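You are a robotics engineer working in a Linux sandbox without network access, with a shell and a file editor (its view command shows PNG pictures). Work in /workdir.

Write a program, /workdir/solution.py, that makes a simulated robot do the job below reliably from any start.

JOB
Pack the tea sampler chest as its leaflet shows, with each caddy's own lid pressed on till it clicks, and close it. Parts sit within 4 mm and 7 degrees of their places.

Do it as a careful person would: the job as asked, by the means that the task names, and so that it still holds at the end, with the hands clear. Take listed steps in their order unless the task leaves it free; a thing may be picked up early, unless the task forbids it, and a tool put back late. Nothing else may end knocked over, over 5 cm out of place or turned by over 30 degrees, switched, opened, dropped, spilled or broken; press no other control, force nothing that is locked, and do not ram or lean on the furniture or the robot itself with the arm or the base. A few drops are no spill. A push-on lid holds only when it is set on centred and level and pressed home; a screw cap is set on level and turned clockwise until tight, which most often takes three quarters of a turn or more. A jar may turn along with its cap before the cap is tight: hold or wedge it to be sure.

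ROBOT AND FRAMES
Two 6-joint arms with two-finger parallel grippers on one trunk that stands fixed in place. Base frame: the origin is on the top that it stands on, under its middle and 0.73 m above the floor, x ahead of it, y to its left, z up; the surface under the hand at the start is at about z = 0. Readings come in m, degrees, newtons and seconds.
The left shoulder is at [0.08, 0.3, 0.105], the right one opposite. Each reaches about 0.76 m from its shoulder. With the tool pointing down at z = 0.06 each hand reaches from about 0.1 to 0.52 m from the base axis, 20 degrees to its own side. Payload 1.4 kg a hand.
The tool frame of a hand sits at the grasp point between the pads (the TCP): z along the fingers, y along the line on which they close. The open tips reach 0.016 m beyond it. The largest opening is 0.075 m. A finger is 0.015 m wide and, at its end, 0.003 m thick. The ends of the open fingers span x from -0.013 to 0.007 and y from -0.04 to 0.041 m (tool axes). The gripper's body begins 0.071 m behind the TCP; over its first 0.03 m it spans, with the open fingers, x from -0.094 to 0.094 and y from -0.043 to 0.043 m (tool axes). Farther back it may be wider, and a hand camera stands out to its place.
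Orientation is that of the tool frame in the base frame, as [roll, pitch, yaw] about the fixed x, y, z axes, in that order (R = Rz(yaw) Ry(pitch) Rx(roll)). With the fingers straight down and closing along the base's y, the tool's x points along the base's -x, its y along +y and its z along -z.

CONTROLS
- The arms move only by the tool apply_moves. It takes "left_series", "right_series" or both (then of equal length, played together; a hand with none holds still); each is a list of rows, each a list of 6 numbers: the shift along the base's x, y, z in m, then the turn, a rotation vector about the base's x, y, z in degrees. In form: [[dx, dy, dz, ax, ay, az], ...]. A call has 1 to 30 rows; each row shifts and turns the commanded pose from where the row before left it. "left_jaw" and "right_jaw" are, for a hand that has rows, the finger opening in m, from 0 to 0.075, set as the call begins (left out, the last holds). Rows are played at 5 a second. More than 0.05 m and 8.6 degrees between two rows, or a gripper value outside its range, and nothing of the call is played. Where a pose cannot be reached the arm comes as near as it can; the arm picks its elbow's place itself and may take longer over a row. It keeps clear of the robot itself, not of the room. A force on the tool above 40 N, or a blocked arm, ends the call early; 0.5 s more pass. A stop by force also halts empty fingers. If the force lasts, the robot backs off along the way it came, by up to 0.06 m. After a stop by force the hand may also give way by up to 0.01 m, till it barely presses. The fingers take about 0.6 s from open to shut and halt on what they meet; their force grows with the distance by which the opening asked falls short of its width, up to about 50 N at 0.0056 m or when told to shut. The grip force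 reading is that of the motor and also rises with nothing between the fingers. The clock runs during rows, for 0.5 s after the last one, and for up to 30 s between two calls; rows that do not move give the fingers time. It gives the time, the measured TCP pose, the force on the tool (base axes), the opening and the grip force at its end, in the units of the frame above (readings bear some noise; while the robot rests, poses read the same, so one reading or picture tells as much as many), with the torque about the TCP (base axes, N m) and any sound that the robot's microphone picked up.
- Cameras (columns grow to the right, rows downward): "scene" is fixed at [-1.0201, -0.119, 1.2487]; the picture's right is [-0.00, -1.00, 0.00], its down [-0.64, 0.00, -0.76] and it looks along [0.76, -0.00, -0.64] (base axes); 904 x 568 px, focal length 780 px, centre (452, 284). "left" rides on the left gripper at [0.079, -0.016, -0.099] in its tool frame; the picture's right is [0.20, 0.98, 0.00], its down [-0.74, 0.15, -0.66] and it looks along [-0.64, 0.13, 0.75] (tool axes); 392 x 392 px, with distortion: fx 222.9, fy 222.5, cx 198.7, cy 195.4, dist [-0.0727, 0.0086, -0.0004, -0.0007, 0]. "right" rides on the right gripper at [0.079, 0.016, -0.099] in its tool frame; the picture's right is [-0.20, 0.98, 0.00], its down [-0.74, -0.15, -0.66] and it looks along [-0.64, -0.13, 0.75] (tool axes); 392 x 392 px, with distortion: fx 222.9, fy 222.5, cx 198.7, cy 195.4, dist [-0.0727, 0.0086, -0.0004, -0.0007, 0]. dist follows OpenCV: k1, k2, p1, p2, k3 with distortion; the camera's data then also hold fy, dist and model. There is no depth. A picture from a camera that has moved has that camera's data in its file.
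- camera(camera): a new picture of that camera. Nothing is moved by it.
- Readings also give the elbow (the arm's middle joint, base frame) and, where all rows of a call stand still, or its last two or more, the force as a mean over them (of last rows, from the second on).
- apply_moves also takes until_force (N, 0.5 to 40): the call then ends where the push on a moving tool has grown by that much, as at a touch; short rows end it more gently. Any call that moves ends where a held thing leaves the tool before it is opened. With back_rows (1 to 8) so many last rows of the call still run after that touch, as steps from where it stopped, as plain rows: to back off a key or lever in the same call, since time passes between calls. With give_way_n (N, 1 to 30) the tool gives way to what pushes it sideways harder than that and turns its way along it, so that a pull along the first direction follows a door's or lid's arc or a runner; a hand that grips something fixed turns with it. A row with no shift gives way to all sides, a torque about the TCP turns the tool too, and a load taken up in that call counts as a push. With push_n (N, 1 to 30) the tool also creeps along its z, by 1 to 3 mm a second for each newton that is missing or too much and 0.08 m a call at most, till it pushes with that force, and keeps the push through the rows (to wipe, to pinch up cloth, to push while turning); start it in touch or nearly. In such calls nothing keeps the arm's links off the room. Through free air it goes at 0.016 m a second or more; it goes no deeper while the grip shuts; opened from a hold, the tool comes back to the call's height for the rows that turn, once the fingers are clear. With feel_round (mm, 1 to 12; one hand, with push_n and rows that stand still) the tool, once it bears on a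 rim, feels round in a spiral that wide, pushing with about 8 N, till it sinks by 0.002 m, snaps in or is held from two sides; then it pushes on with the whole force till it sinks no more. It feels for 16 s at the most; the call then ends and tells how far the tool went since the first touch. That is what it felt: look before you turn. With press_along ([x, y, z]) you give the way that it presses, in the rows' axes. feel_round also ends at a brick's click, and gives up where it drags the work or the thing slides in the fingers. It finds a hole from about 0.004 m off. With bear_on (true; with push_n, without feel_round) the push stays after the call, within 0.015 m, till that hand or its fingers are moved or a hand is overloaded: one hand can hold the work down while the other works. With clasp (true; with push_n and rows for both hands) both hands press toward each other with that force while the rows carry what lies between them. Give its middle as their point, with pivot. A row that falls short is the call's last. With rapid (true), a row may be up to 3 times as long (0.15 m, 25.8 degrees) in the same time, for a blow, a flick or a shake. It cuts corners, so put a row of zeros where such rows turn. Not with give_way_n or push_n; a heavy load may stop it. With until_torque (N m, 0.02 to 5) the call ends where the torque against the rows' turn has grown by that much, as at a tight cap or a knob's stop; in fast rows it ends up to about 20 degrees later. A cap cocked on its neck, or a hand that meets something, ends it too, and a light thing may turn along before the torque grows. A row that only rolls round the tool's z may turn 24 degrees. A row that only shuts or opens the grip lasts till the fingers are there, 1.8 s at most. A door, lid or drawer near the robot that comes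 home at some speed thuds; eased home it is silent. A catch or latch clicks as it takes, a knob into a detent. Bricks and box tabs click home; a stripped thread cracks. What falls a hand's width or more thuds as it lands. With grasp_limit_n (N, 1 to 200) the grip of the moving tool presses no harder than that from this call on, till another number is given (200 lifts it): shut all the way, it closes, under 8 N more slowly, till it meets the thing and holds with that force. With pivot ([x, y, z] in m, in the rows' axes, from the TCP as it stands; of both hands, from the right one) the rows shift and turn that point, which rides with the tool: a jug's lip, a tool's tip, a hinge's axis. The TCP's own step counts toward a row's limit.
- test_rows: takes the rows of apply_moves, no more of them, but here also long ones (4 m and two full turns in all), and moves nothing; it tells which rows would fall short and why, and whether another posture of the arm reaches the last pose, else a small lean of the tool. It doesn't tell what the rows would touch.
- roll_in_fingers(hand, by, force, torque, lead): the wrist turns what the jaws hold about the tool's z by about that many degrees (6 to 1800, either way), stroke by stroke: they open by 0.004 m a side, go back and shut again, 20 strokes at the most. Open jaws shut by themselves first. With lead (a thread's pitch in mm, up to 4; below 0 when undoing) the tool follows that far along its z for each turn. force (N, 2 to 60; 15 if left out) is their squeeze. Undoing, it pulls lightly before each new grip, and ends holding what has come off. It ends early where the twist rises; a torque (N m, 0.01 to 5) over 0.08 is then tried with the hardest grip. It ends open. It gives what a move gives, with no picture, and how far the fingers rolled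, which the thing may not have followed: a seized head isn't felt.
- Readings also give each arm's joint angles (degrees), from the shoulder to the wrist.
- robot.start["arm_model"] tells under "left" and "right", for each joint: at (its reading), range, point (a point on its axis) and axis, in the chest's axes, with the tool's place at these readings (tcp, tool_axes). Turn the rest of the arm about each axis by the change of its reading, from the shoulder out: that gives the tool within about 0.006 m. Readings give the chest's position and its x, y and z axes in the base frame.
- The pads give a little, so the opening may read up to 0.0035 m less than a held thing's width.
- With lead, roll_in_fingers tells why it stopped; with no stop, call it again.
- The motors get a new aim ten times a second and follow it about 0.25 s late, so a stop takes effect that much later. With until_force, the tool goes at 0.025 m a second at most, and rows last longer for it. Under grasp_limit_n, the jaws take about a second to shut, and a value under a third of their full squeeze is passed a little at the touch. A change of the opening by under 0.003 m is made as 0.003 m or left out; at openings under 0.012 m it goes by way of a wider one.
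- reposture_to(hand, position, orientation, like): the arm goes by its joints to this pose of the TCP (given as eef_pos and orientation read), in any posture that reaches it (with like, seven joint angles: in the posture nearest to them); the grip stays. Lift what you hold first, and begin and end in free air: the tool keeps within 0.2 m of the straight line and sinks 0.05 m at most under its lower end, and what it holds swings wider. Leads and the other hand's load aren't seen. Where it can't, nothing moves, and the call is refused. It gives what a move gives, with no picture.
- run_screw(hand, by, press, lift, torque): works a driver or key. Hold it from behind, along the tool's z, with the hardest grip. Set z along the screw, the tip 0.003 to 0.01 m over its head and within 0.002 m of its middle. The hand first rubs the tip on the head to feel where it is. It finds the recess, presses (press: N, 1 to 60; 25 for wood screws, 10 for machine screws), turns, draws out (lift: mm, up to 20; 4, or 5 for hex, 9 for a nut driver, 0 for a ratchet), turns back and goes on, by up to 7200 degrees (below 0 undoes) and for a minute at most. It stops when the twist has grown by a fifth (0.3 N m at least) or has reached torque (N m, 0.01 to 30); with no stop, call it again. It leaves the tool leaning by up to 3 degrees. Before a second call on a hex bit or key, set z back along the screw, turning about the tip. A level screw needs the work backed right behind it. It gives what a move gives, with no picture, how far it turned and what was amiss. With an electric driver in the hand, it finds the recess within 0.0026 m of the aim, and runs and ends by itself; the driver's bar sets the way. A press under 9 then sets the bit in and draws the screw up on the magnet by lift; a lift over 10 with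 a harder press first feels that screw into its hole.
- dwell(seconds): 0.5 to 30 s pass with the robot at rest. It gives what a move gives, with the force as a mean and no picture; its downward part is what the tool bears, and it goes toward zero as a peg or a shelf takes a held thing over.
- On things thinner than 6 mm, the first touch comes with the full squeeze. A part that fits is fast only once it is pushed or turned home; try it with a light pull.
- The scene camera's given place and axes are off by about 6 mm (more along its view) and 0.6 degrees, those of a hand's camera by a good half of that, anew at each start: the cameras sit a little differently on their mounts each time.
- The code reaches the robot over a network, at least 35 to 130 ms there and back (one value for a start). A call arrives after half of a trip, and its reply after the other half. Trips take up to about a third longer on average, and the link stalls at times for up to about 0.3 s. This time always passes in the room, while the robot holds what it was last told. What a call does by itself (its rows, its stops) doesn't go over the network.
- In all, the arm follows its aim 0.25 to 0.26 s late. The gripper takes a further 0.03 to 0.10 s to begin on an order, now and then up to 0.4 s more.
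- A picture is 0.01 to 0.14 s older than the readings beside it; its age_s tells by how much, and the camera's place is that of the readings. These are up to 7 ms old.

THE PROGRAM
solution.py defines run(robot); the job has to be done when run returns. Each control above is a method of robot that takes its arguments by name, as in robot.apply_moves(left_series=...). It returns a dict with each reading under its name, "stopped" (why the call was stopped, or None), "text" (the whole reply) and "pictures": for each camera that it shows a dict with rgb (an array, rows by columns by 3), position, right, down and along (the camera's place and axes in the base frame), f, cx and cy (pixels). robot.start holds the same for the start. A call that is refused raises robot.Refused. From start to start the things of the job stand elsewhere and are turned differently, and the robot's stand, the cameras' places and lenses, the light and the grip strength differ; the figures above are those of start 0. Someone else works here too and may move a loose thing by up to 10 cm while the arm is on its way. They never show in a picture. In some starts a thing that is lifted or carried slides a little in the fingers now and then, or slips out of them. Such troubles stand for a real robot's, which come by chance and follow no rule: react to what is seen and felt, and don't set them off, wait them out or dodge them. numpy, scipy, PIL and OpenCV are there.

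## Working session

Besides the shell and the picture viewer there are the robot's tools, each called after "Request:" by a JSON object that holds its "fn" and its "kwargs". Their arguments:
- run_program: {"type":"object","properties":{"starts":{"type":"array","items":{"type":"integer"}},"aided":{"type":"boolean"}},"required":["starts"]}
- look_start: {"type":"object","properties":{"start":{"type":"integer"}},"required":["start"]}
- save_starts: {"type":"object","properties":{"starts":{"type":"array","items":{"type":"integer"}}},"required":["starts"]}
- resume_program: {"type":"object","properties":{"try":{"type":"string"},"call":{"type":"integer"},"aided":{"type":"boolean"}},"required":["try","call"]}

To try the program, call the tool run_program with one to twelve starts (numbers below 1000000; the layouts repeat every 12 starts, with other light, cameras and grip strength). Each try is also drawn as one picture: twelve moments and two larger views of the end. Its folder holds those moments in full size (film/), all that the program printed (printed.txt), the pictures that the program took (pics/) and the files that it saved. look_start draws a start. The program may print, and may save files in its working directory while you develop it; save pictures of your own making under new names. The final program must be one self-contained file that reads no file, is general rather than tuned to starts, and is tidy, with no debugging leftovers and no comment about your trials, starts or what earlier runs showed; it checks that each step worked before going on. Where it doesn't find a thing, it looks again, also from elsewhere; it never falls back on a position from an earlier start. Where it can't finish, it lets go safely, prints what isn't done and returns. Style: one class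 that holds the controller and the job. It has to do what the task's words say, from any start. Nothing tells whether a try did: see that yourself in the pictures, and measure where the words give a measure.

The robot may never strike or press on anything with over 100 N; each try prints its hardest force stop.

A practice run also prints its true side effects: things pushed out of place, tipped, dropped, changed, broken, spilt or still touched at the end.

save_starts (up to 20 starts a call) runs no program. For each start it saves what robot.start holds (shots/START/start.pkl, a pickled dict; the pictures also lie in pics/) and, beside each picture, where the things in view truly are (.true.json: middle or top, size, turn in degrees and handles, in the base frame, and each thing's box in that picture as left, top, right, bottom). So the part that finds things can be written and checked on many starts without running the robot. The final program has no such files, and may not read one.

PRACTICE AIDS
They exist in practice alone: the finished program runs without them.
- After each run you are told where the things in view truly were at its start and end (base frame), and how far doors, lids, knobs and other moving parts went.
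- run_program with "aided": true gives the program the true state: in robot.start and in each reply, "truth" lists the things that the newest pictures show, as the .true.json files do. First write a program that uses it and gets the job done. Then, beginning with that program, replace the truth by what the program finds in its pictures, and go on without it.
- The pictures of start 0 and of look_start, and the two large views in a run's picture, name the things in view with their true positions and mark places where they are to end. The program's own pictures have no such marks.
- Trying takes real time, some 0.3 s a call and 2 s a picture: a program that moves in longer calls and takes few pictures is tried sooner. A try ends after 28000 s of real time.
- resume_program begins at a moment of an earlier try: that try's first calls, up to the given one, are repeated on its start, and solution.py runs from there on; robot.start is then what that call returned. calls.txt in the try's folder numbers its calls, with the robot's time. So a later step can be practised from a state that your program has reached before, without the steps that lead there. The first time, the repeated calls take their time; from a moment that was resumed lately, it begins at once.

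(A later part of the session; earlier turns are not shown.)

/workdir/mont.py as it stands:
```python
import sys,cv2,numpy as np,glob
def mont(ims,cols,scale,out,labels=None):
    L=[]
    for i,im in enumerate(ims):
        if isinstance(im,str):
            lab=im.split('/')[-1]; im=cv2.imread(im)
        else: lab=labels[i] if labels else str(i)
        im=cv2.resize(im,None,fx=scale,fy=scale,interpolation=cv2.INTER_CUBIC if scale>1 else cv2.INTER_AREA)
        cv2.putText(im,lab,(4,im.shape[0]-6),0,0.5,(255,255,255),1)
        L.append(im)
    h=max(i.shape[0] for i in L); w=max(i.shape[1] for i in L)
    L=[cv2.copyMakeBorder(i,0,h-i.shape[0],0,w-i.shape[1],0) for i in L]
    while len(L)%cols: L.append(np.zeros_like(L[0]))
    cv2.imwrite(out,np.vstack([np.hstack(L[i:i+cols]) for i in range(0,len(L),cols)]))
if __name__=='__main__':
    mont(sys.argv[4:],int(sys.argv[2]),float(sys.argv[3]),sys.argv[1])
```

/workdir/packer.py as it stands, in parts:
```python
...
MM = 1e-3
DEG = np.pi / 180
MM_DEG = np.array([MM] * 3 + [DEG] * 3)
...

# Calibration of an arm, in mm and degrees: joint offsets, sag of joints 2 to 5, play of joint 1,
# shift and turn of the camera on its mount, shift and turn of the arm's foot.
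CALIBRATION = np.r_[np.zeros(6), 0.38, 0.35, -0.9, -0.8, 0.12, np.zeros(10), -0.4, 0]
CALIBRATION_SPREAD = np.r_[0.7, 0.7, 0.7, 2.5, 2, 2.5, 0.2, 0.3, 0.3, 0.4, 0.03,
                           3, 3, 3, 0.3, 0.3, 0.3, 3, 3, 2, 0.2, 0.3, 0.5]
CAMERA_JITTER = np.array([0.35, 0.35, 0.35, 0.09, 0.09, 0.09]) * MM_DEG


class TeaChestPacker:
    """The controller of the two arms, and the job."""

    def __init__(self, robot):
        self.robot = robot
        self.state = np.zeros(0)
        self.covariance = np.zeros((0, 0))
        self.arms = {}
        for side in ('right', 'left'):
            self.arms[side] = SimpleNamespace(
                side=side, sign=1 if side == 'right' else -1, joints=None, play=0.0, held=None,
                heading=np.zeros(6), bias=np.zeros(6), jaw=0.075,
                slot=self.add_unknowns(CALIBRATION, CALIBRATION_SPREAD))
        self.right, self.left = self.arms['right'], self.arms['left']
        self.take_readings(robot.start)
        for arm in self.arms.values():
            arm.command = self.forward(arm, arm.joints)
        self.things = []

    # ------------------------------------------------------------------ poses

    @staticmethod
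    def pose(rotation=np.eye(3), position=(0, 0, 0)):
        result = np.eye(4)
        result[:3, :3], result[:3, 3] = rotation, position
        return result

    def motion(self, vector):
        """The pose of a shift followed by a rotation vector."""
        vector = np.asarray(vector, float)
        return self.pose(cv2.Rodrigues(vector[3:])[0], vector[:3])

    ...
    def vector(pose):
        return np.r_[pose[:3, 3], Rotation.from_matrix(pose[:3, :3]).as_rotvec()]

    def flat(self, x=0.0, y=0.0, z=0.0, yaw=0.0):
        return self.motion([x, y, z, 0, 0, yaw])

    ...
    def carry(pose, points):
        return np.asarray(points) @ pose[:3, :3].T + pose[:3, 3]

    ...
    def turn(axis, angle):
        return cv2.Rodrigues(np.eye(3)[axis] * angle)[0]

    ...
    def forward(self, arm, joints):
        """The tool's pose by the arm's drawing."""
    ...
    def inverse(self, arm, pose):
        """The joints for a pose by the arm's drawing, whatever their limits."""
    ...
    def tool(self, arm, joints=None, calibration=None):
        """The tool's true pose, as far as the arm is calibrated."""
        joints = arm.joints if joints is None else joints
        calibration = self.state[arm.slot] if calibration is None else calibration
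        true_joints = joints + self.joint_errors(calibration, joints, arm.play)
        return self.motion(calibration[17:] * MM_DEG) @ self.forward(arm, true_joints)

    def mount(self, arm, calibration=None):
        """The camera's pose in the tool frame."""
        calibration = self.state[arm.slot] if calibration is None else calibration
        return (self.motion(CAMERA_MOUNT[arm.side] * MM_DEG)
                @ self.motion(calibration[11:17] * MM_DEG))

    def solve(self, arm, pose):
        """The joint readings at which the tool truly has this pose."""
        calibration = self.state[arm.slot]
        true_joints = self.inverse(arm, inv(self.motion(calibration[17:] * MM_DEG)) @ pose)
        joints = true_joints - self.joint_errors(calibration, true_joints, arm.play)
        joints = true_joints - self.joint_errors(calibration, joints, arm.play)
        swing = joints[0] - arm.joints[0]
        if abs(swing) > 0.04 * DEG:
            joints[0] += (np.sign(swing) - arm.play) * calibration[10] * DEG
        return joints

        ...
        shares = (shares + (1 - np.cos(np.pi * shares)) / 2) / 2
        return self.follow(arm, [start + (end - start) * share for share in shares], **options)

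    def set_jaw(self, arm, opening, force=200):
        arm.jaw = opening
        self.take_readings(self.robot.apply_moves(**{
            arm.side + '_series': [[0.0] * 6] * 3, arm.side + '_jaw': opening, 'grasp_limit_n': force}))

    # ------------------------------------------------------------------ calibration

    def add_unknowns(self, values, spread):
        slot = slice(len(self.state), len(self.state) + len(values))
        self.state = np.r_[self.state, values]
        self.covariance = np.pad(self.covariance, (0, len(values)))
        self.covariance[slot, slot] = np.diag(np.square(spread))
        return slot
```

View /workdir/v/a.png

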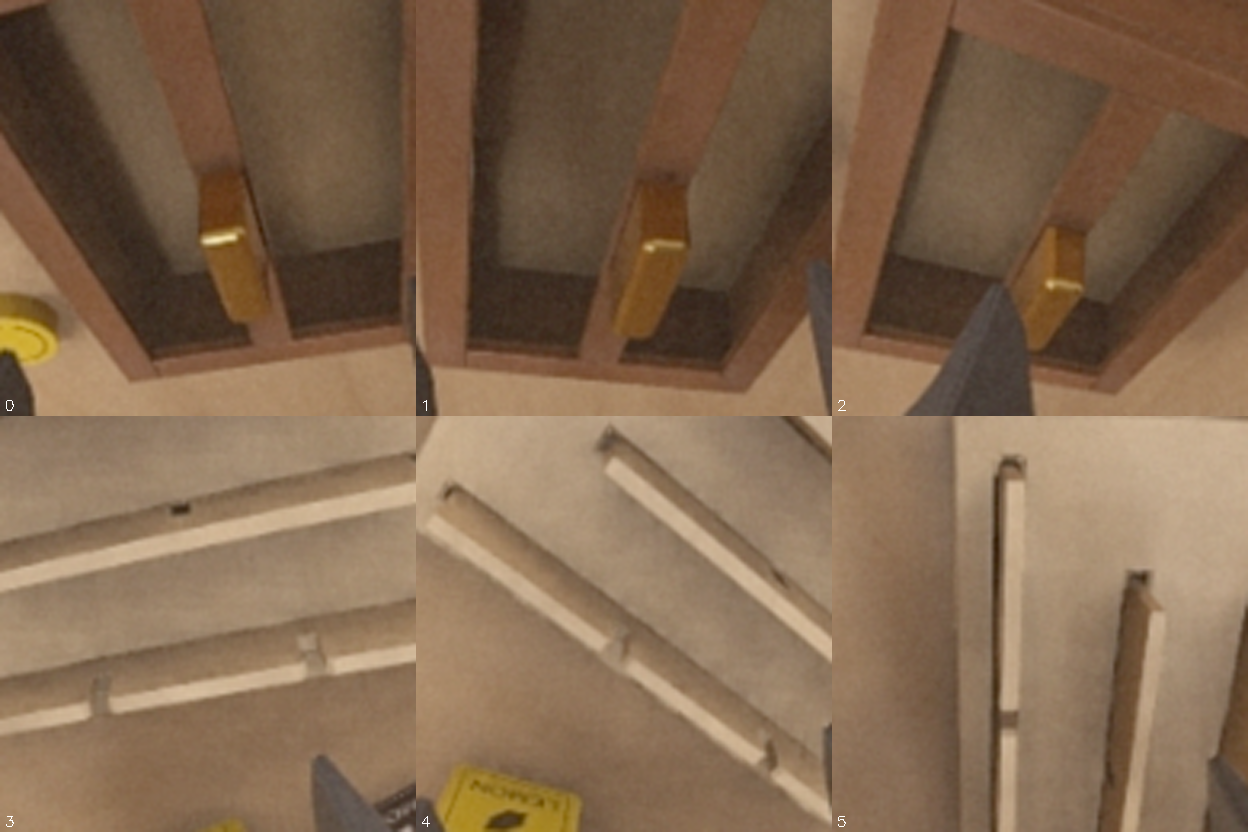

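```bash
cd /workdir
python3 - <<'EOF'
s=open('packer.py').read()
s=s.replace("""# Calibration of an arm, in mm and degrees: joint offsets, sag of joints 2 to 5, play of joint 1,
# shift and turn of the camera on its mount, shift and turn of the arm's foot.
CALIBRATION = np.r_[np.zeros(6), 0.38, 0.35, -0.9, -0.8, 0.12, np.zeros(10), -0.4, 0]
CALIBRATION_SPREAD = np.r_[0.7, 0.7, 0.7, 2.5, 2, 2.5, 0.2, 0.3, 0.3, 0.4, 0.03,
                           3, 3, 3, 0.3, 0.3, 0.3, 3, 3, 2, 0.2, 0.3, 0.5]
CAMERA_JITTER = np.array([0.35, 0.35, 0.35, 0.09, 0.09, 0.09]) * MM_DEG
""","""# Calibration of an arm, in mm and degrees: joint offsets, sag of joints 2 to 5, play of joint 1,
# shift and turn of the camera on its mount, of the arm's foot, and of the tool in this posture.
CALIBRATION = np.r_[np.zeros(6), 0.38, 0.35, -0.9, -0.8, 0.12, np.zeros(10), -0.4, np.zeros(7)]
CALIBRATION_SPREAD = np.r_[0.7, 0.7, 0.7, 2.5, 2, 2.5, 0.2, 0.3, 0.3, 0.4, 0.03,
                           3, 3, 3, 0.3, 0.3, 0.3, 3, 3, 2, 0.2, 0.3, 0.5,
                           0.4, 0.4, 0.4, 0.1, 0.1, 0.1]

# How an edge shows: its inner side is paler, darker or painted, it is any step, or a thin line.
PALE, DARK, PAINT, STEP, LINE = range(5)
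# The paints in RGB, in a light in which the table looks like TABLE.
TABLE = np.array([160, 120, 82.0])
PAINTS = {'red': [170, 42, 38], 'yellow': [176, 136, 26], 'green': [66, 102, 40],
          'blue': [52, 84, 134], 'purple': [104, 42, 92], 'black': [50, 42, 40]}
# The leaflet's plan: each caddy's cell, in mm in the chest's frame, whose plate faces -y.
CELLS = {'red': (-51, 25.5), 'yellow': (0, 25.5), 'green': (51, 25.5),
         'blue': (-51, -25.5), 'purple': (0, -25.5), 'black': (51, -25.5)}
D = dict(lx=78.4, ly=52.85, t=3.6, slot=2.75, rim=30.7, floor=7.4,
         dt=2.0, dl=78.0, ds=52.0, dh=34.0, notch=2.75, nd=17.0,
         cw=22.0, cr=2.5, ch=45.0, nr=18.0, nh=55.0, fr=17.0, lw=17.5, l0=4.5, l1=40.0,
         cap=20.0, caph=14.0, capr=1.0, ring=15.0,
         vx=85.0, vy=59.5, vh=42.0, wx=70.0, wy=46.0, bar=8.0, hx=20.0, hy=5.0, hh=66.0, vw=6.0,
         f0=5.5, f1=5.5, fz=15.0, ft=2.8, fs=0.77, fo=8.4, fn=5.0)
""")
s=s.replace("""        return self.motion(calibration[17:] * MM_DEG) @ self.forward(arm, true_joints)
""","""        return (self.motion(calibration[17:23] * MM_DEG) @ self.forward(arm, true_joints)
                @ self.motion(calibration[23:] * MM_DEG))
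""")
s=s.replace("""        true_joints = self.inverse(arm, inv(self.motion(calibration[17:] * MM_DEG)) @ pose)
""","""        true_joints = self.inverse(arm, inv(self.motion(calibration[17:23] * MM_DEG)) @ pose
                                   @ inv(self.motion(calibration[23:] * MM_DEG)))
""")
s=s.replace("""                heading=np.zeros(6), bias=np.zeros(6), jaw=0.075,
""","""                heading=np.zeros(6), bias=np.zeros(6), last_look=np.zeros(6),
""")
s=s.replace("        arm.jaw = opening\n","")
s=s.replace("""        self.things = []
""","""        self.things = []
        self.chest = self.add_thing('chest', 'chest', self.chest_shape())
        self.dividers = [self.add_thing('long divider', 'divider', self.divider_shape(D['dl']))]
        self.dividers += [self.add_thing('short divider', 'divider', self.divider_shape(D['ds']))
                          for _ in range(2)]
        self.caddies = {colour: self.add_thing(colour + ' caddy', 'caddy', self.caddy_shape(), colour)
                        for colour in CELLS}
        self.lids = {colour: self.add_thing(colour + ' lid', 'lid', self.lid_shape(), colour)
                     for colour in CELLS}
        self.cover = self.add_thing('chest lid', 'cover', self.cover_shape())
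""")
s=s[:s.index("    # ------------------------------------------------------------------ calibration")]
s+='''    # ------------------------------------------------------------------ shapes

    @staticmethod
    def edge(start, end, out, cue, rounding=None, spacing=3.5):
        """Sample points along an edge, as rows: point, tangent, outward side, rounding, cue.

        An edge with a rounding, even of zero, counts only where it is part of the outline.
        """
        start, span = np.array(start, float), np.subtract(end, start)
        count = max(1, round(norm(span) / spacing - 0.7))
        rest = np.r_[span / norm(span), out / norm(out), -1 if rounding is None else rounding * MM, cue]
        points = start + np.outer(np.arange(1, count + 1) / (count + 1), span)
        return np.c_[points * MM, np.tile(rest, (count, 1))]

    def arc(self, radius, height, out, cue, rounding=None):
        """A quarter of a level circle; out gives the radial and the upward part."""
        rows = []
        for angle in np.arange(5, 90, 10) * DEG:
            radial, along = self.turn(2, angle).T[:2]
            point = radius * radial + [0, 0, height]
            rows.append(self.edge(point - along, point + along, out[0] * radial + [0, 0, out[1]],
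                                  cue, rounding))
        return np.vstack(rows)

    def block(self, x, y, bottom, top, cue, rounding=0.0):
        """A quarter of the outline of an upright block with these half widths."""
        x, y, bottom, top = x - rounding, y - rounding, bottom + rounding, top - rounding
        rows = [self.edge((x, y, bottom), (x, y, top), (1, 1, 0), cue, rounding)]
        for z, up in ((bottom, -1), (top, 1)):
            rows += [self.edge((0, y, z), (x, y, z), (0, 1, up), cue, rounding),
                     self.edge((x, 0, z), (x, y, z), (1, 0, up), cue, rounding)]
        return np.vstack(rows)

    @staticmethod
    def solid(points):
        """The planes that bound the hull of these points."""
        return np.unique(ConvexHull(np.multiply(points, MM)).equations.round(7), axis=0)

    def shape(self, edges, boxes, drums=()):
        """A thing that is symmetric in x and y, from the edges and boxes of one quarter."""
        flips = [(x, y) for x in (1, -1) for y in (1, -1)]
        edges = np.vstack([np.vstack(edges) * ([x, y, 1] * 3 + [1, 1]) for x, y in flips])
        corners = {frozenset((x * i, y * j, k) for i in (x0 or -x1, x1) for j in (y0 or -y1, y1) for k in z)
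                   for x0, x1, y0, y1, *z in boxes for x, y in flips}
        hulls = [sorted(points) for points in corners]
        hulls += [[(radius * np.cos(angle), radius * np.sin(angle), k)
                   for angle in np.arange(12) * np.pi / 6 for k in z] for radius, *z in drums]
        return SimpleNamespace(edges=edges, solids=[self.solid(points) for points in hulls],
                               size=np.vstack(hulls).max(0) * MM)

    def chest_shape(self):
        """A dark box with a pale liner, whose slots take the dividers."""
        x, y, top, rim, floor, slot = D['lx'], D['ly'], 40, D['rim'], D['floor'], D['slot']
        in_x, in_y = x - D['t'], y - D['t']
        edges = [self.block(85, 59.5, 0, rim, DARK),
                 self.edge((x, slot, top), (x, in_y, top), (1, 0, 0), PALE),
                 self.edge((in_x, slot, top), (in_x, in_y, top), (-1, 0, 0), PALE),
                 self.edge((in_x, slot, floor), (in_x, in_y, floor), (0, 0, -1), PALE, spacing=7),
                 self.edge((in_x, slot, floor), (in_x, slot, top), (0, -1, 0), PALE),
                 self.edge((in_x, slot, top), (x, slot, top), (0, -1, 0), PALE)]
        for first, last, side in ((0, 25.5 - slot, 1), (in_x, 25.5 + slot, -1)):
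            edges += [self.edge((first, y, top), (last, y, top), (0, 1, 0), PALE),
                      self.edge((first, in_y, top), (last, in_y, top), (0, -1, 0), PALE),
                      self.edge((first, in_y, floor), (last, in_y, floor), (0, 0, -1), PALE, spacing=7),
                      self.edge((last, in_y, floor), (last, in_y, top), (side, 0, 0), PALE),
                      self.edge((last, in_y, top), (last, y, top), (side, 0, 0), PALE)]
        return self.shape(edges, [(x, 85, 0, 59.5, 0, rim), (0, 85, y, 59.5, 0, rim),
                                  (0, 85, 0, 59.5, 0, floor), (in_x, x, slot, y, floor, top),
                                  (0, 25.5 - slot, in_y, y, floor, top),
                                  (25.5 + slot, x, in_y, y, floor, top)])

    def divider_shape(self, x):
        """A board on edge with this half length; the long one has two notches in its top."""
        y, top, notch = D['dt'], D['dh'], D['notch']
        spans = [(0, x)] if x < 60 else [(0, 25.5 - notch), (x, 25.5 + notch)]
        edges = [self.edge((x, -y, top), (x, y, top), (1, 0, 0), PALE, spacing=1.5)]
        for first, last in spans:
            edges += [self.edge((first, y, top), (last, y, top), (0, 1, 0), PALE, spacing=2.5),
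                      self.edge((last, -y, top), (last, y, top), (last - first, 0, 0), PALE, spacing=1.5)]
        edges += [self.edge((x, y, 0), (x, y, top), (1, 1, 0), STEP, 0),
                  self.edge((notch, y, 0), (x, y, 0), (0, 1, -1), STEP, 0, spacing=5)]
        return self.shape(edges, [(0, x, 0, y, 0, top)])

    def caddy_shape(self):
        """A square tin with a framed label on each side and a round neck."""
        half, body, frame, low, high = D['cw'], D['ch'], D['lw'], D['l0'], D['l1']
        label = np.vstack([self.edge((half, frame, low), (half, frame, high), (0, 1, 0), LINE),
                           self.edge((half, 0, low), (half, frame, low), (0, 0, -1), LINE),
                           self.edge((half, 0, high), (half, frame, high), (0, 0, 1), LINE)])
        edges = [self.block(half, half, 0, body, PAINT, D['cr']), self.arc(D['fr'], D['nh'], (1, 0), STEP),
                 label, label[:, [1, 0, 2, 4, 3, 5, 7, 6, 8, 9, 10]]]
        return self.shape(edges, [(0, half, 0, frame + 1, low - 1, high + 1), (0, frame + 1, 0, half, low - 1, high + 1),
                                  (0, half - 1.5, 0, half - 1.5, 1.5, body - 1)], [(D['nr'], body - 1, D['nh'])])

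    def lid_shape(self):
        """A round cap with a thin ring on its top."""
        radius, top, rounding = D['cap'], D['caph'], D['capr']
        edges = [self.arc(radius - rounding, top - rounding, (1, 1), PAINT, rounding),
                 self.arc(radius, 0, (1, -1), PAINT, 0), self.arc(D['ring'], top, (1, 0), LINE),
                 self.edge((0, 0, 0), (0, 0, top), (1, 1, 0), PAINT, radius)]
        return self.shape(edges, [], [(radius - 0.5, 0, top)])

    def cover_shape(self):
        """A dark frame with two windows and a handle on the bar between them."""
        x, y, top, in_x, in_y, bar, wall = D['vx'], D['vy'], D['vh'], D['wx'], D['wy'], D['bar'], D['vw']
        edges = [self.block(x, y, 0, top, DARK),
                 self.edge((0, in_y, top), (in_x, in_y, top), (0, -1, 0), STEP),
                 self.edge((0, bar, top), (in_x, bar, top), (0, 1, 0), STEP),
                 self.edge((in_x, bar, top), (in_x, in_y, top), (-1, 0, 0), STEP),
                 self.block(D['hx'], D['hy'], top, D['hh'], STEP, 1.0)]
        return self.shape(edges, [(0, x, 0, y, 0, top), (0, D['hx'] - 0.5, 0, D['hy'] - 0.5, top, D['hh'] - 0.5)])

    def jaws_shape(self, gap):
        """The two fingers and the gripper's body in the tool frame."""
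        y, tip = gap / MM / 2, D['fz']
        inner_tip, inner_root = (-D['f0'], y, tip - 3), (-D['f0'] - 53 * D['fs'], y, tip - 56)
        outer_tip, outer_bend = (D['f1'], y + D['ft'], tip - 2), (D['fn'], y + D['fo'], -11.5)
        edges = np.vstack([self.edge(inner_tip, inner_root, (-1, -1, 1), DARK, spacing=2),
                           self.edge(outer_tip, outer_bend, (0, 1, 0), DARK, spacing=1.5),
                           self.edge((D['f1'], y, tip), (D['f1'], y + D['ft'], tip), (0, 0, 1), DARK, spacing=1),
                           self.edge((-D['f0'], y, tip), (D['f1'], y, tip), (0, -1, 1), DARK, spacing=2)])
        finger = np.array([inner_tip, inner_root, outer_tip, outer_bend, (-5.5, y, tip), (5.5, y, tip),
                           (5.5, y, -46), (-8.7, y + 36, -46), (-47, y + 36, -46)])
        body = [(x, side, z) for x in (-60, 8) for side in (-94, 94) for z in (-110, -62)]
        return SimpleNamespace(edges=np.vstack([edges, edges * ([1, -1, 1] * 3 + [1, 1])]),
                               solids=[self.solid(points) for points in (finger, finger * [1, -1, 1], body)])

    # ------------------------------------------------------------------ what is known

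    def add_unknowns(self, values, spread):
        slot = slice(len(self.state), len(self.state) + len(values))
        self.state = np.r_[self.state, values]
        self.covariance = np.pad(self.covariance, (0, len(values)))
        self.covariance[slot, slot] = np.diag(np.square(spread))
        return slot

    def add_thing(self, name, kind, shape, colour='black'):
        tint = np.log(PAINTS[colour] / TABLE)
        thing = SimpleNamespace(name=name, kind=kind, shape=shape, colour=colour, parent=None, base=None,
                                tint=tint - 0.7 * tint.mean(), slot=self.add_unknowns(np.zeros(6), np.zeros(6)))
        self.things.append(thing)
        return thing

    def frame(self, owner, state=None):
        """The pose of a thing or of an arm's tool; that of the table for None."""
        state = self.state if state is None else state
        if owner is None:
            return np.eye(4)
        if hasattr(owner, 'joints'):
            return self.tool(owner, calibration=state[owner.slot])
        return self.frame(owner.parent, state) @ owner.base @ self.motion(state[owner.slot])

    def attach(self, thing, parent, base, spread):
        """Notes that a thing has this pose on a parent, give or take spread (mm and degrees)."""
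        thing.parent, thing.base = parent, base
        self.state[thing.slot] = self.covariance[thing.slot] = self.covariance[:, thing.slot] = 0
        self.loosen(thing, spread)

    def loosen(self, thing, spread):
        self.covariance[thing.slot, thing.slot] += np.diag(np.square(spread * MM_DEG))

    def seen_from(self, arm, thing, state=None):
        """A thing's pose in the frame of an arm's camera."""
        state = self.state if state is None else state
        return inv(self.frame(arm, state) @ self.mount(arm, state[arm.slot])) @ self.frame(thing, state)

    def sensitivity(self, arm, thing, state):
        """How a thing's pose before the camera changes with each unknown."""
        result, here = np.zeros((6, len(state))), inv(self.seen_from(arm, thing, state))
        owners, owner = [arm], thing
        while owner is not None and owner is not arm:
            owners.append(owner)
            owner = getattr(owner, 'parent', None)
        for index in np.r_[tuple(owner.slot for owner in owners)]:
            changed = state.copy()
            changed[index] += 1e-5
            step = here @ self.seen_from(arm, thing, changed) / 1e-5
            result[:, index] = np.r_[step[:3, 3], step[2, 1], step[0, 2], step[1, 0]]
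        return result

    def absorb(self, arm, thing, fit):
        """Updates all unknowns by a fitted pose, as an iterated Kalman filter."""
        state = self.state
        for _ in range(3):
            rows = self.sensitivity(arm, thing, state)
            miss = self.vector(inv(self.seen_from(arm, thing, state)) @ fit.pose) + rows @ (state - self.state)
            shared = self.covariance @ rows.T
            weight = inv(np.eye(6) + fit.information @ (rows @ shared + np.diag(np.square(FIT_ERROR[thing.kind] * MM_DEG))))
            state = self.state + shared @ weight @ (fit.information @ miss - fit.slope)
            if norm(miss[3:]) < DEG and norm(miss[:3]) < 4 * MM:
                break
        self.state = state
        self.covariance -= shared @ weight @ fit.information @ shared.T
        self.covariance = (self.covariance + self.covariance.T) / 2

    # ------------------------------------------------------------------ pictures

    def take_picture(self, arm):
        picture = self.robot.camera(camera=arm.side)['pictures'][arm.side]
        kept = 0.9 * np.exp(-norm(arm.joints - arm.last_look) / (25 * DEG))
        arm.last_look, local = arm.joints, slice(arm.slot.stop - 6, arm.slot.stop)
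        self.state[local] *= kept
        self.covariance[local] *= kept
        self.covariance[:, local] *= kept
        self.covariance[local, local] += (1 - kept**2) * np.diag(CALIBRATION_SPREAD[-6:]**2)
        jaws = SimpleNamespace(kind='jaws', shape=self.jaws_shape(arm.gap), tint=np.ones(3),
                               parent=arm, base=np.eye(4), slot=self.nothing)
        return SimpleNamespace(arm=arm, jaws=jaws, lens=picture['dist'],
                               rgb=cv2.GaussianBlur(picture['rgb'].astype(np.float32), (0, 0), 0.6),
                               focal=np.array([picture['f'], picture['fy']]),
                               centre=np.array([picture['cx'], picture['cy']]) - 0.5)

    @staticmethod
    def project(view, points):
        depth = np.maximum(points[..., 2], 1e-3)
        x, y = points[..., 0] / depth, points[..., 1] / depth
        square = np.minimum(x * x + y * y, 4)
        k1, k2, p1, p2, _ = view.lens
        scale = 1 + k1 * square + k2 * square**2 + 2 * p1 * y + 2 * p2 * x
        return np.stack([x * scale + p2 * square, y * scale + p1 * square], -1) * view.focal + view.centre

    @staticmethod
    def inside(view, pixels):
        return ((pixels > 3) & (pixels < np.array(view.rgb.shape[1::-1]) - 4)).all(-1)

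    @staticmethod
    def sample(view, pixels):
        return cv2.remap(view.rgb, pixels.astype(np.float32), None, cv2.INTER_CUBIC,
                         borderMode=cv2.BORDER_REPLICATE).clip(0)

    @staticmethod
    def placed_solids(shape, pose, margin):
        return [planes @ inv(pose) - [0, 0, 0, margin] for planes in shape.solids]

    def obstacles(self, view, thing=None):
        """The solids, in the camera's frame, that may hide a thing."""
        solids = []
        for other in self.things + [view.jaws]:
            if other is not thing and other.base is not None:
                margin = 2 * MM if other is view.jaws else 0.5 * MM
                solids += self.placed_solids(other.shape, self.seen_from(view.arm, other), margin)
        return solids

    @staticmethod
    def hidden(points, solids):
        """Which points have a solid between themselves and the camera."""
        planes = np.vstack(solids)
        firsts = np.cumsum([0] + [len(solid) for solid in solids[:-1]])
        slopes = points @ planes[:, :3].T + 1e-12
        crossings = -planes[:, 3] / slopes
        entries = np.maximum.reduceat(np.where(slopes < 0, crossings, 0).clip(0), firsts, axis=1)
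        exits = np.minimum.reduceat(np.where(slopes > 0, crossings, 1).clip(None, 1), firsts, axis=1)
        return (entries < exits).any(1)

    def visible_edges(self, view, thing, pose, obstacles):
        """A thing's edge points that the picture shows, with their tangents and outward normals."""
        edges, rotation = thing.shape.edges, pose[:3, :3]
        points, tangents = self.carry(pose, edges[:, :3]), edges[:, 3:6] @ rotation.T
        normals = np.cross(tangents, points)
        normals /= norm(normals, axis=1)[:, None]
        facing = (normals * (edges[:, 6:9] @ rotation.T)).sum(1)
        normals *= np.sign(facing)[:, None]
        points += edges[:, 9:10].clip(0) * normals
        shown = (abs(facing) > np.where(edges[:, 9] < 0, 0.15, 0.707)) & self.inside(view, self.project(view, points))
        own = [] if thing is view.jaws else self.placed_solids(thing.shape, pose, -0.2 * MM)
        if obstacles or own:
            shown[shown] = ~self.hidden(points[shown], obstacles + own)
        return points[shown], tangents[shown], normals[shown], edges[shown, 10].astype(int)

    def find_edges(self, view, thing, pose, obstacles, reach):
        """Searches across each visible edge, reach pixels to either side.

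        Returns how far outside of the model each was found, how that changes with the pose,
        and how clear it is.
        """
        points, tangents, normals, cues = self.visible_edges(view, thing, pose, obstacles)
        if not len(points):
            return np.zeros(0), np.zeros((0, 6)), np.zeros(0)
        pixels = self.project(view, points)
        lens = np.stack([self.project(view, points + step) - pixels for step in 1e-5 * np.eye(3)], -1) / 1e-5
        along = np.einsum('nij,nj->ni', lens, tangents)
        along /= norm(along, axis=1)[:, None]
        across = along[:, ::-1] * [-1, 1]
        across *= np.sign(np.einsum('ni,nij,nj->n', across, lens, normals))[:, None]
        steps = np.arange(-reach - 2.5, reach + 2.6, 0.5)
        grid = pixels[:, None] + steps[:, None] * across[:, None]
        profile = sum(self.sample(view, grid + side * along[:, None]) for side in (-1.3, 0, 1.3)) / 3

        fall, level = profile[:, 3:-5] - profile[:, 5:-3], profile[:, 4:-4]
        ridge = (level - (profile[:, :-8] + profile[:, 8:]) / 2) / 2
        strength = norm(np.where(cues[:, None, None] == LINE, ridge, fall), axis=2) / 3**0.5
        wanted = np.array([np.ones(3), -np.ones(3), thing.tint])[cues.clip(0, PAINT)]
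        change = fall / (level + 10)
        agreement = np.einsum('nsc,nc->ns', change, wanted) / (norm(change, axis=2) * norm(wanted, axis=1)[:, None] + 1e-9)
        clarity = strength * np.where(cues[:, None] > PAINT, 1, (1.5 * agreement - 0.3).clip(0, 1))
        before, middle, after = strength[:, :-2], strength[:, 1:-1], strength[:, 2:]
        clarity = clarity[:, 1:-1] * (middle >= before) * (middle >= after)
        best = np.arange(len(points)), np.argmax(clarity * np.exp(-0.5 * (steps[5:-5] / reach)**2), 1)
        offsets = steps[5:-5][best[1]] + 0.25 * (before - after)[best] / np.minimum((before - 2 * middle + after)[best], -1e-6)
        offsets -= 0.22 * np.sign(fall[:, 1:-1].sum(2)[best]) * (cues != LINE)

        gradients = np.einsum('ni,nij->nj', across, lens) @ pose[:3, :3]
        rows = np.c_[gradients, np.cross(self.carry(inv(pose), points), gradients)]
        weights = np.minimum(clarity[best] / 8, 1) * (clarity[best] > 1.8)
        return np.where(weights > 0, offsets, 0), rows, weights

    def fit_pose(self, view, thing, start, covariance, reaches):
        """Fits a thing's pose before the camera to the picture, from a start of this covariance."""
        pose, prior, obstacles = start, inv(covariance), self.obstacles(view, thing)
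        for reach in reaches:
            offsets, rows, clarity = self.find_edges(view, thing, pose, obstacles, reach)
            drift, step = self.vector(inv(start) @ pose), np.zeros(6)
            for softness in (0.5, 0.3, 0.2, 0.2):
                misses = offsets - rows @ step
                weighted = rows.T * clarity / (1 + (misses / (softness * reach))**2) / (0.25 * reach)**2
                step = np.linalg.solve(weighted @ rows + prior, weighted @ offsets - prior @ drift)
            pose = pose @ self.motion(step)
        misses = offsets - rows @ step
        matched = np.count_nonzero((clarity > 0) & (abs(misses) < 0.8))
        return SimpleNamespace(pose=pose, information=weighted @ rows, slope=-weighted @ misses,
                               matched=matched, share=matched / max(len(offsets), 1))
'''
s=s.replace("""        self.things = []
        self.chest""","""        self.things, self.nothing = [], self.add_unknowns(np.zeros(6), np.zeros(6))
        self.chest""")
s=s.replace("""D = dict(""","""FIT_ERROR = {'chest': [0.15, 0.15, 0.2, 0.1, 0.1, 0.07], 'divider': [0.3, 0.1, 0.5, 0.5, 0.3, 0.1],
             'caddy': [0.4, 0.4, 0.7, 1, 1, 0.7], 'lid': [0.3, 0.3, 0.8, 2, 2, 1],
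             'cover': [0.3, 0.3, 0.4, 0.2, 0.2, 0.1], 'jaws': [0.4, 0.3, 0.5, 0.5, 0.5, 0.5]}
D = dict(""")
open('packer.py','w').write(s)
EOF
cat > dv.py <<'EOF'
# dev helpers: offline packer, overlays, dimension fits
import pickle,numpy as np,cv2,importlib,copy
import packer as P
from packer import *
from mont import mont
np.set_printoptions(precision=2,suppress=True,linewidth=170)
class Fake:
    def __init__(s,start): s.start=start; s.pic=None
    def camera(s,camera): return {'pictures':{camera:s.pic}}
def offline(start=5):
    return P.TeaChestPacker(Fake(pickle.load(open(f'/workdir/shots/{start%12}/start.pkl','rb'))))
def show(p,arm,joints,play,gap,pic):
    arm.joints,arm.play,arm.gap=joints,play,gap; p.robot.pic=pic
    v=p.take_picture(arm); v.raw=pic['rgb']; return v
def overlay(p,v,items,scale=2,crop=None,gamma=.8):
    """items: (thing,pose or None)"""
    im=cv2.resize((255*(v.raw[:,:,::-1]/255.)**gamma).astype(np.uint8),None,fx=scale,fy=scale,interpolation=cv2.INTER_CUBIC)
    cols=[(0,255,0),(255,255,0),(0,255,0),(255,0,255),(255,255,255)]
    for t,M in items:
        if M is None: M=p.seen_from(v.arm,t)
        pts,_,_,cu=p.visible_edges(v,t,M,p.obstacles(v,t))
        for u,c in zip((p.project(v,pts)+.5)*scale-.5,cu): cv2.circle(im,(int(u[0]*16),int(u[1]*16)),12,cols[c],-1,cv2.LINE_AA,4)
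    if crop:
        t,M=items[0]
        if M is None: M=p.seen_from(v.arm,t)
        c=(p.project(v,p.carry(M,[[0,0,t.shape.size[2]*.6 if hasattr(t.shape,'size') else 0]]))[0]*scale).astype(int); r=int(crop*scale)
        c=np.clip(c,0,im.shape[0]); im=cv2.copyMakeBorder(im,r,r,r,r,0)[c[1]:c[1]+2*r,c[0]:c[0]+2*r]
    return im
def tthing(p,name):
    w=name.split()
    if name=='sampler chest': return p.chest
    if name=='glazed chest lid': return p.cover
    if name=='long divider': return p.dividers[0]
    if name=='short divider': return p.dividers[1]
    if name.endswith('caddy lid'): return p.lids[w[0]]
    if name.endswith('caddy'): return p.caddies[w[1]]
def tpose(p,t): return p.flat(*t['centre'][:2],t['foot_top_z'][0],t['yaw']*DEG)
def cov(p,arm,t):
    H=p.sensitivity(arm,t,p.state); return H@p.covariance@H.T+np.diag(np.square(FIT_ERROR[t.kind]*MM_DEG))
EOF
cat > t14.py <<'EOF'
from dv import *
import time
log,tr=pickle.load(open('runs/006_start5/log.pkl','rb'))
p=offline(5); a=p.right
for n,t in tr.items(): p.attach(tthing(p,n),None,tpose(p,t),[.5,.5,.1,.1,.1,.5] if 'sampler' in n else [1,1,.2,.2,.2,1])
ims=[]
for i in (0,1,2,3,20):
    v=show(p,a,*log[i][1:]); t0=time.time()
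    M=p.seen_from(a,p.chest); S=cov(p,a,p.chest)
    best=None
    for k in range(40 if i==0 else 1):
        M1=M@p.motion(np.random.multivariate_normal(np.zeros(6),S)*(k>0))
        f=p.fit_pose(v,p.chest,M1,S*4,(12,8,5,3,2,2))
        if best is None or f.matched>best.matched: best=f
    f=best; d=p.vector(inv(M)@f.pose)/MM_DEG
    p.absorb(a,p.chest,f); print(i,f.matched,round(f.share,2),d,p.vector(inv(p.seen_from(a,p.chest))@f.pose)/MM_DEG,round(time.time()-t0,2))
print(p.state[a.slot])
pickle.dump((p.state,p.covariance),open('cal5.pkl','wb'))
for i in (4,10,17,22,27,34):
    v=show(p,a,*log[i][1:]); ims.append(overlay(p,v,[(t,None) for t in p.things+[v.jaws] if t.base is not None],1.4)[:450])
mont(ims,3,1,'v/a.png')
EOF
python3 t14.py
```

```text
0 396 0.76 [-9.08 10.33  3.46  4.79  0.54  0.4 ] [-0.    0.01 -0.02  0.07 -0.03 -0.  ] 2.41
1 380 0.87 [-2.84 -1.39  0.94 -0.64 -0.3   0.12] [-0.01 -0.03  0.1  -0.09 -0.04  0.02] 0.06
2 348 0.81 [ 0.5  -0.34  1.07  0.01  0.38 -0.1 ] [ 0.   -0.    0.1   0.    0.04 -0.02] 0.05
3 392 0.96 [-0.88 -1.49  1.29 -0.1  -0.25  0.04] [-0.04 -0.03  0.05 -0.01 -0.05  0.01] 0.06
20 423 0.88 [-0.47 -1.49 -0.76 -0.37  0.2  -0.04] [-0.04 -0.12 -0.08 -0.14  0.09 -0.01] 0.05
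[-0.39  0.28  0.49  2.89 -2.16 -1.32  0.22  0.33 -0.87 -0.81  0.14 -0.41  0.83  2.49 -0.14 -0.2  -0.12  8.72 -0.67  0.51  0.07 -0.14  1.05 -0.49  0.14 -0.44 -0.03 -0.15
 -0.  ]
```

View /workdir/v/a.png

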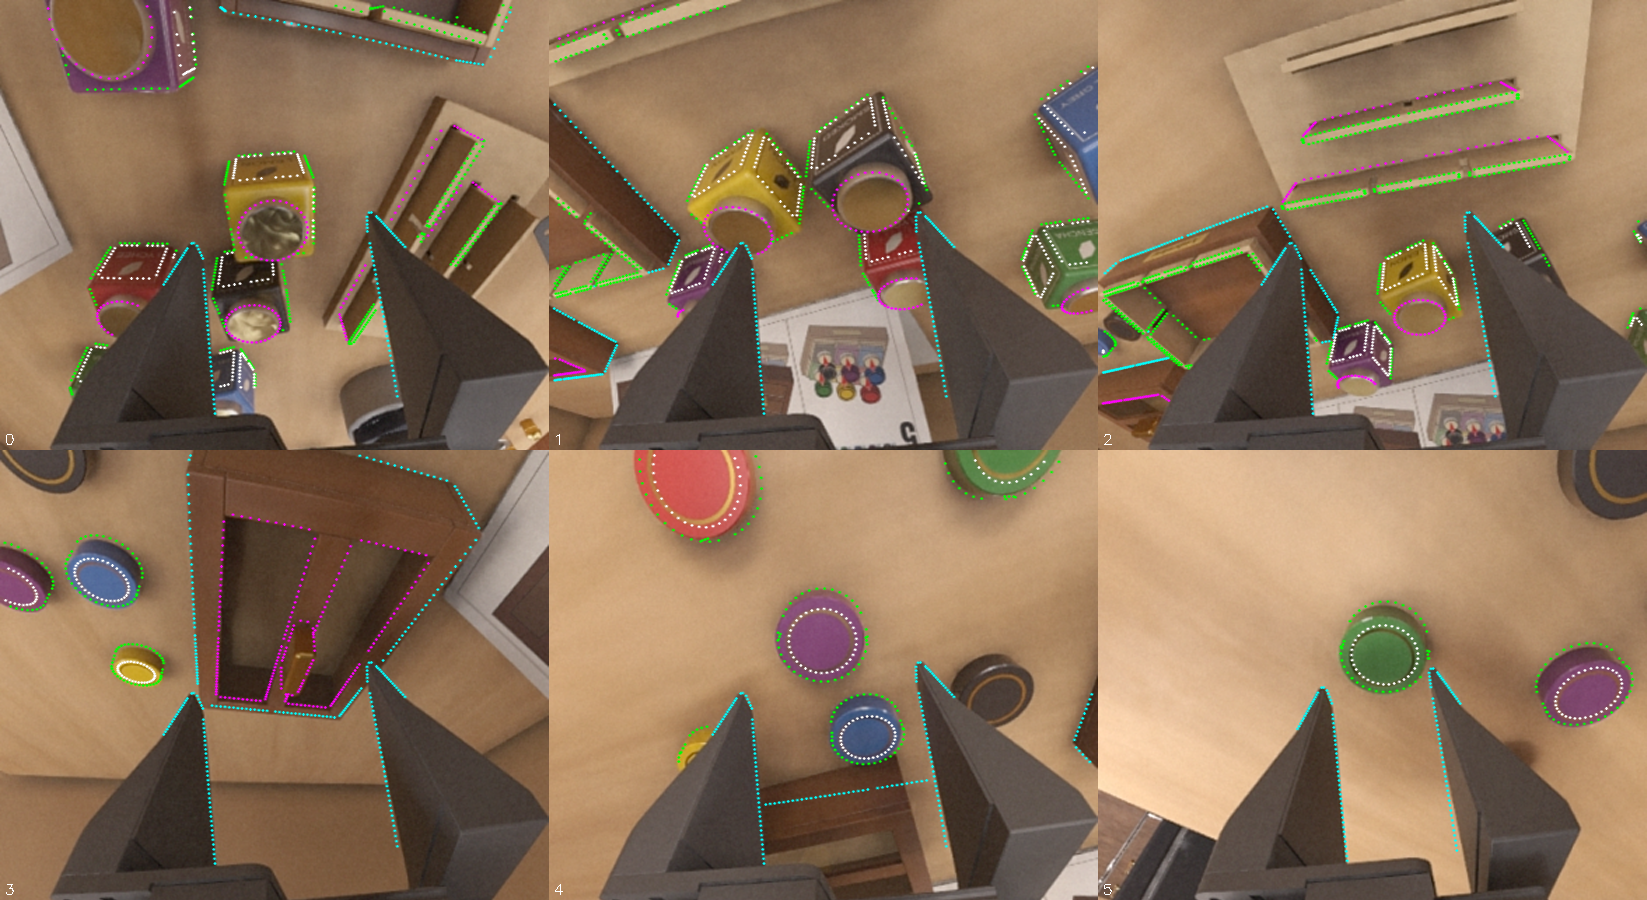

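```bash
cd /workdir && cat >> dv.py <<'EOF'
def mk(p,t,gap=None):
    if t.kind=='jaws': return p.jaws_shape(gap)
    if t.kind=='divider': return p.divider_shape(P.D['dl'] if 'long' in t.name else P.D['ds'])
    return getattr(p,t.kind+'_shape')()
def adj(M):
    R=M[:3,:3]; x,y,z=M[:3,3]; K=np.array([[0,-z,y],[z,0,-x],[-y,x,0]]); return np.block([[R,K@R],[np.zeros((3,3)),R]])
def dimfit(p,obs,free,reaches=(5,4,3,2,2,2),camsd=(.5,.12),thingsd=(10,10,.3,.2,.2,10)):
    """obs: list of (view,cam pose,thing). Things' bases are changed."""
    views=list({id(v):v for v,_,_ in obs}.values()); things=list({id(t):t for _,_,t in obs}.values())
    vi={id(v):i for i,v in enumerate(views)}; ti={id(t):i for i,t in enumerate(things)}
    nd=len(free); n=nd+6*len(views)+6*len(things); x=np.zeros(n)
    pr=np.r_[np.full(nd,1/9.),np.tile(1/np.square(np.repeat(camsd,3)*MM_DEG),len(views)),np.tile(1/np.square(np.array(thingsd)*MM_DEG),len(things))]
    W={id(t):p.frame(t) for t in things}; OB={(id(v),id(t)):o for v,_,t in obs for o in [v.obst[id(t)]]}
    for R in reaches:
        A=np.diag(pr); b=-pr*x; b[:nd]=0; res=[]
        for v,C,t in obs:
            sv=slice(nd+6*vi[id(v)],nd+6*vi[id(v)]+6); st=slice(nd+6*len(views)+6*ti[id(t)],nd+6*len(views)+6*ti[id(t)]+6)
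            M=p.motion(x[sv])@inv(C)@W[id(t)]@p.motion(x[st]); ob=OB[id(v),id(t)]
            t.shape=mk(p,t,v.gap); off,rows,w=p.find_edges(v,t,M,ob,R)
            if len(off)==0: continue
            p0=p.visible_edges(v,t,M,ob)[0]; J=np.zeros((len(off),n)); ok=True
            for k,name in enumerate(free):
                P.D[name]+=1e-4; t.shape=mk(p,t,v.gap); p1=p.visible_edges(v,t,M,ob)[0]; P.D[name]-=1e-4
                if len(p1)!=len(p0): ok=False; break
                J[:,k]=(((p1-p0)@M[:3,:3])*rows[:,:3]).sum(1)/1e-4
            if not ok: continue
            J[:,sv]=rows@adj(inv(M)); J[:,st]=rows; w=w/(1+(off/(.25*R))**2)/(.25*R)**2/4
            A+=J.T@(J*w[:,None]); b+=J.T@(w*off); res.append(off[w>0])
        d=np.linalg.solve(A,b); x+=d
        for k,name in enumerate(free): P.D[name]+=d[k]
    sd=np.sqrt(np.diag(inv(A)))
    print({k:(round(float(P.D[k]),2),round(float(s),2)) for k,s in zip(free,sd)},'mad',np.median(abs(np.concatenate(res))).round(2))
    out=[]
    for v,C,t in obs:
        i=nd+6*vi[id(v)]; j=nd+6*len(views)+6*ti[id(t)]; t.shape=mk(p,t,v.gap); out.append((v,t,p.motion(x[i:i+6])@inv(C)@W[id(t)]@p.motion(x[j:j+6])))
    return out
EOF
cat > t15.py <<'EOF'
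from dv import *
log,tr=pickle.load(open('runs/006_start5/log.pkl','rb'))
p=offline(5); a=p.right
for n,t in tr.items(): p.attach(tthing(p,n),None,tpose(p,t),[1,1,.2,.2,.2,1])
p.state,p.covariance=pickle.load(open('cal5.pkl','rb'))
for t in p.things:
    if t.base is not None and t is not p.chest: p.loosen(t,np.array([4,4,0,0,0,2.]))
p.state[a.slot.stop-6:a.slot.stop]=0
V={}
def view(i):
    v=show(p,a,*log[i][1:]); v.gap=a.gap; v.obst={id(t):p.obstacles(v,t) for t in p.things}; v.C=p.frame(a)@p.mount(a); V[i]=v; return v
def run(idx,things,free,maxd,name,**k):
    obs=[(v,v.C,t) for v in map(view,idx) for t in things if t.base is not None and norm(p.seen_from(a,t)[:3,3])<maxd]
    out=dimfit(p,obs,free,**k); return out
ims=[]
def pics(out,ks,crop,scale):
    for k in ks:
        v,t,M=out[k]; i=[i for i in V if V[i] is v][0]; a.joints,a.play,a.gap=log[i][1:4]
        ims.append(overlay(p,v,[(t,M)],scale,crop))
out=run(range(4,16),p.caddies.values(),['cw','ch','cr','fr','nh','lw','l0','l1'],.21,'c',reaches=(6,5,4,3,3,2,2,2)); print(len(out)); pics(out,range(0,len(out),len(out)//6)[:6],55,3.4)
out=run(range(26,34),p.lids.values(),['cap','caph','ring'],.21,'c',reaches=(6,5,4,3,3,2,2,2)); print(len(out)); pics(out,range(0,len(out),len(out)//2)[:2],55,3.4)
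out=run((21,22),[p.cover],['vh','wx','wy','bar','hx','hy','hh'],1,'c',reaches=(6,5,4,3,3,2,2,2)); pics(out,[0,1],110,1.7);pics(out,[0,1],55,3.4)
out=run(range(16,20),p.dividers,['dt','notch'],1,'c',reaches=(6,5,4,3,3,2,2,2),thingsd=(10,10,1,2,.2,10))
mont(ims,4,1,'v/a.png')
EOF
python3 t15.py
```

```text
{'cw': (21.81, 0.05), 'ch': (47.15, 0.3), 'cr': (3.7, 0.21), 'fr': (15.38, 0.04), 'nh': (55.79, 0.22), 'lw': (17.58, 0.06), 'l0': (7.74, 0.41), 'l1': (41.4, 0.27)} mad 0.35
31
{'cap': (20.08, 0.06), 'caph': (13.47, 0.18), 'ring': (14.22, 0.04)} mad 0.11
24
{'vh': (44.4, 0.35), 'wx': (71.5, 0.21), 'wy': (45.82, 0.1), 'bar': (6.73, 0.12), 'hx': (19.93, 0.68), 'hy': (5.64, 0.17), 'hh': (65.83, 0.62)} mad 0.2
{'dt': (1.85, 0.03), 'notch': (2.67, 0.13)} mad 0.14
```

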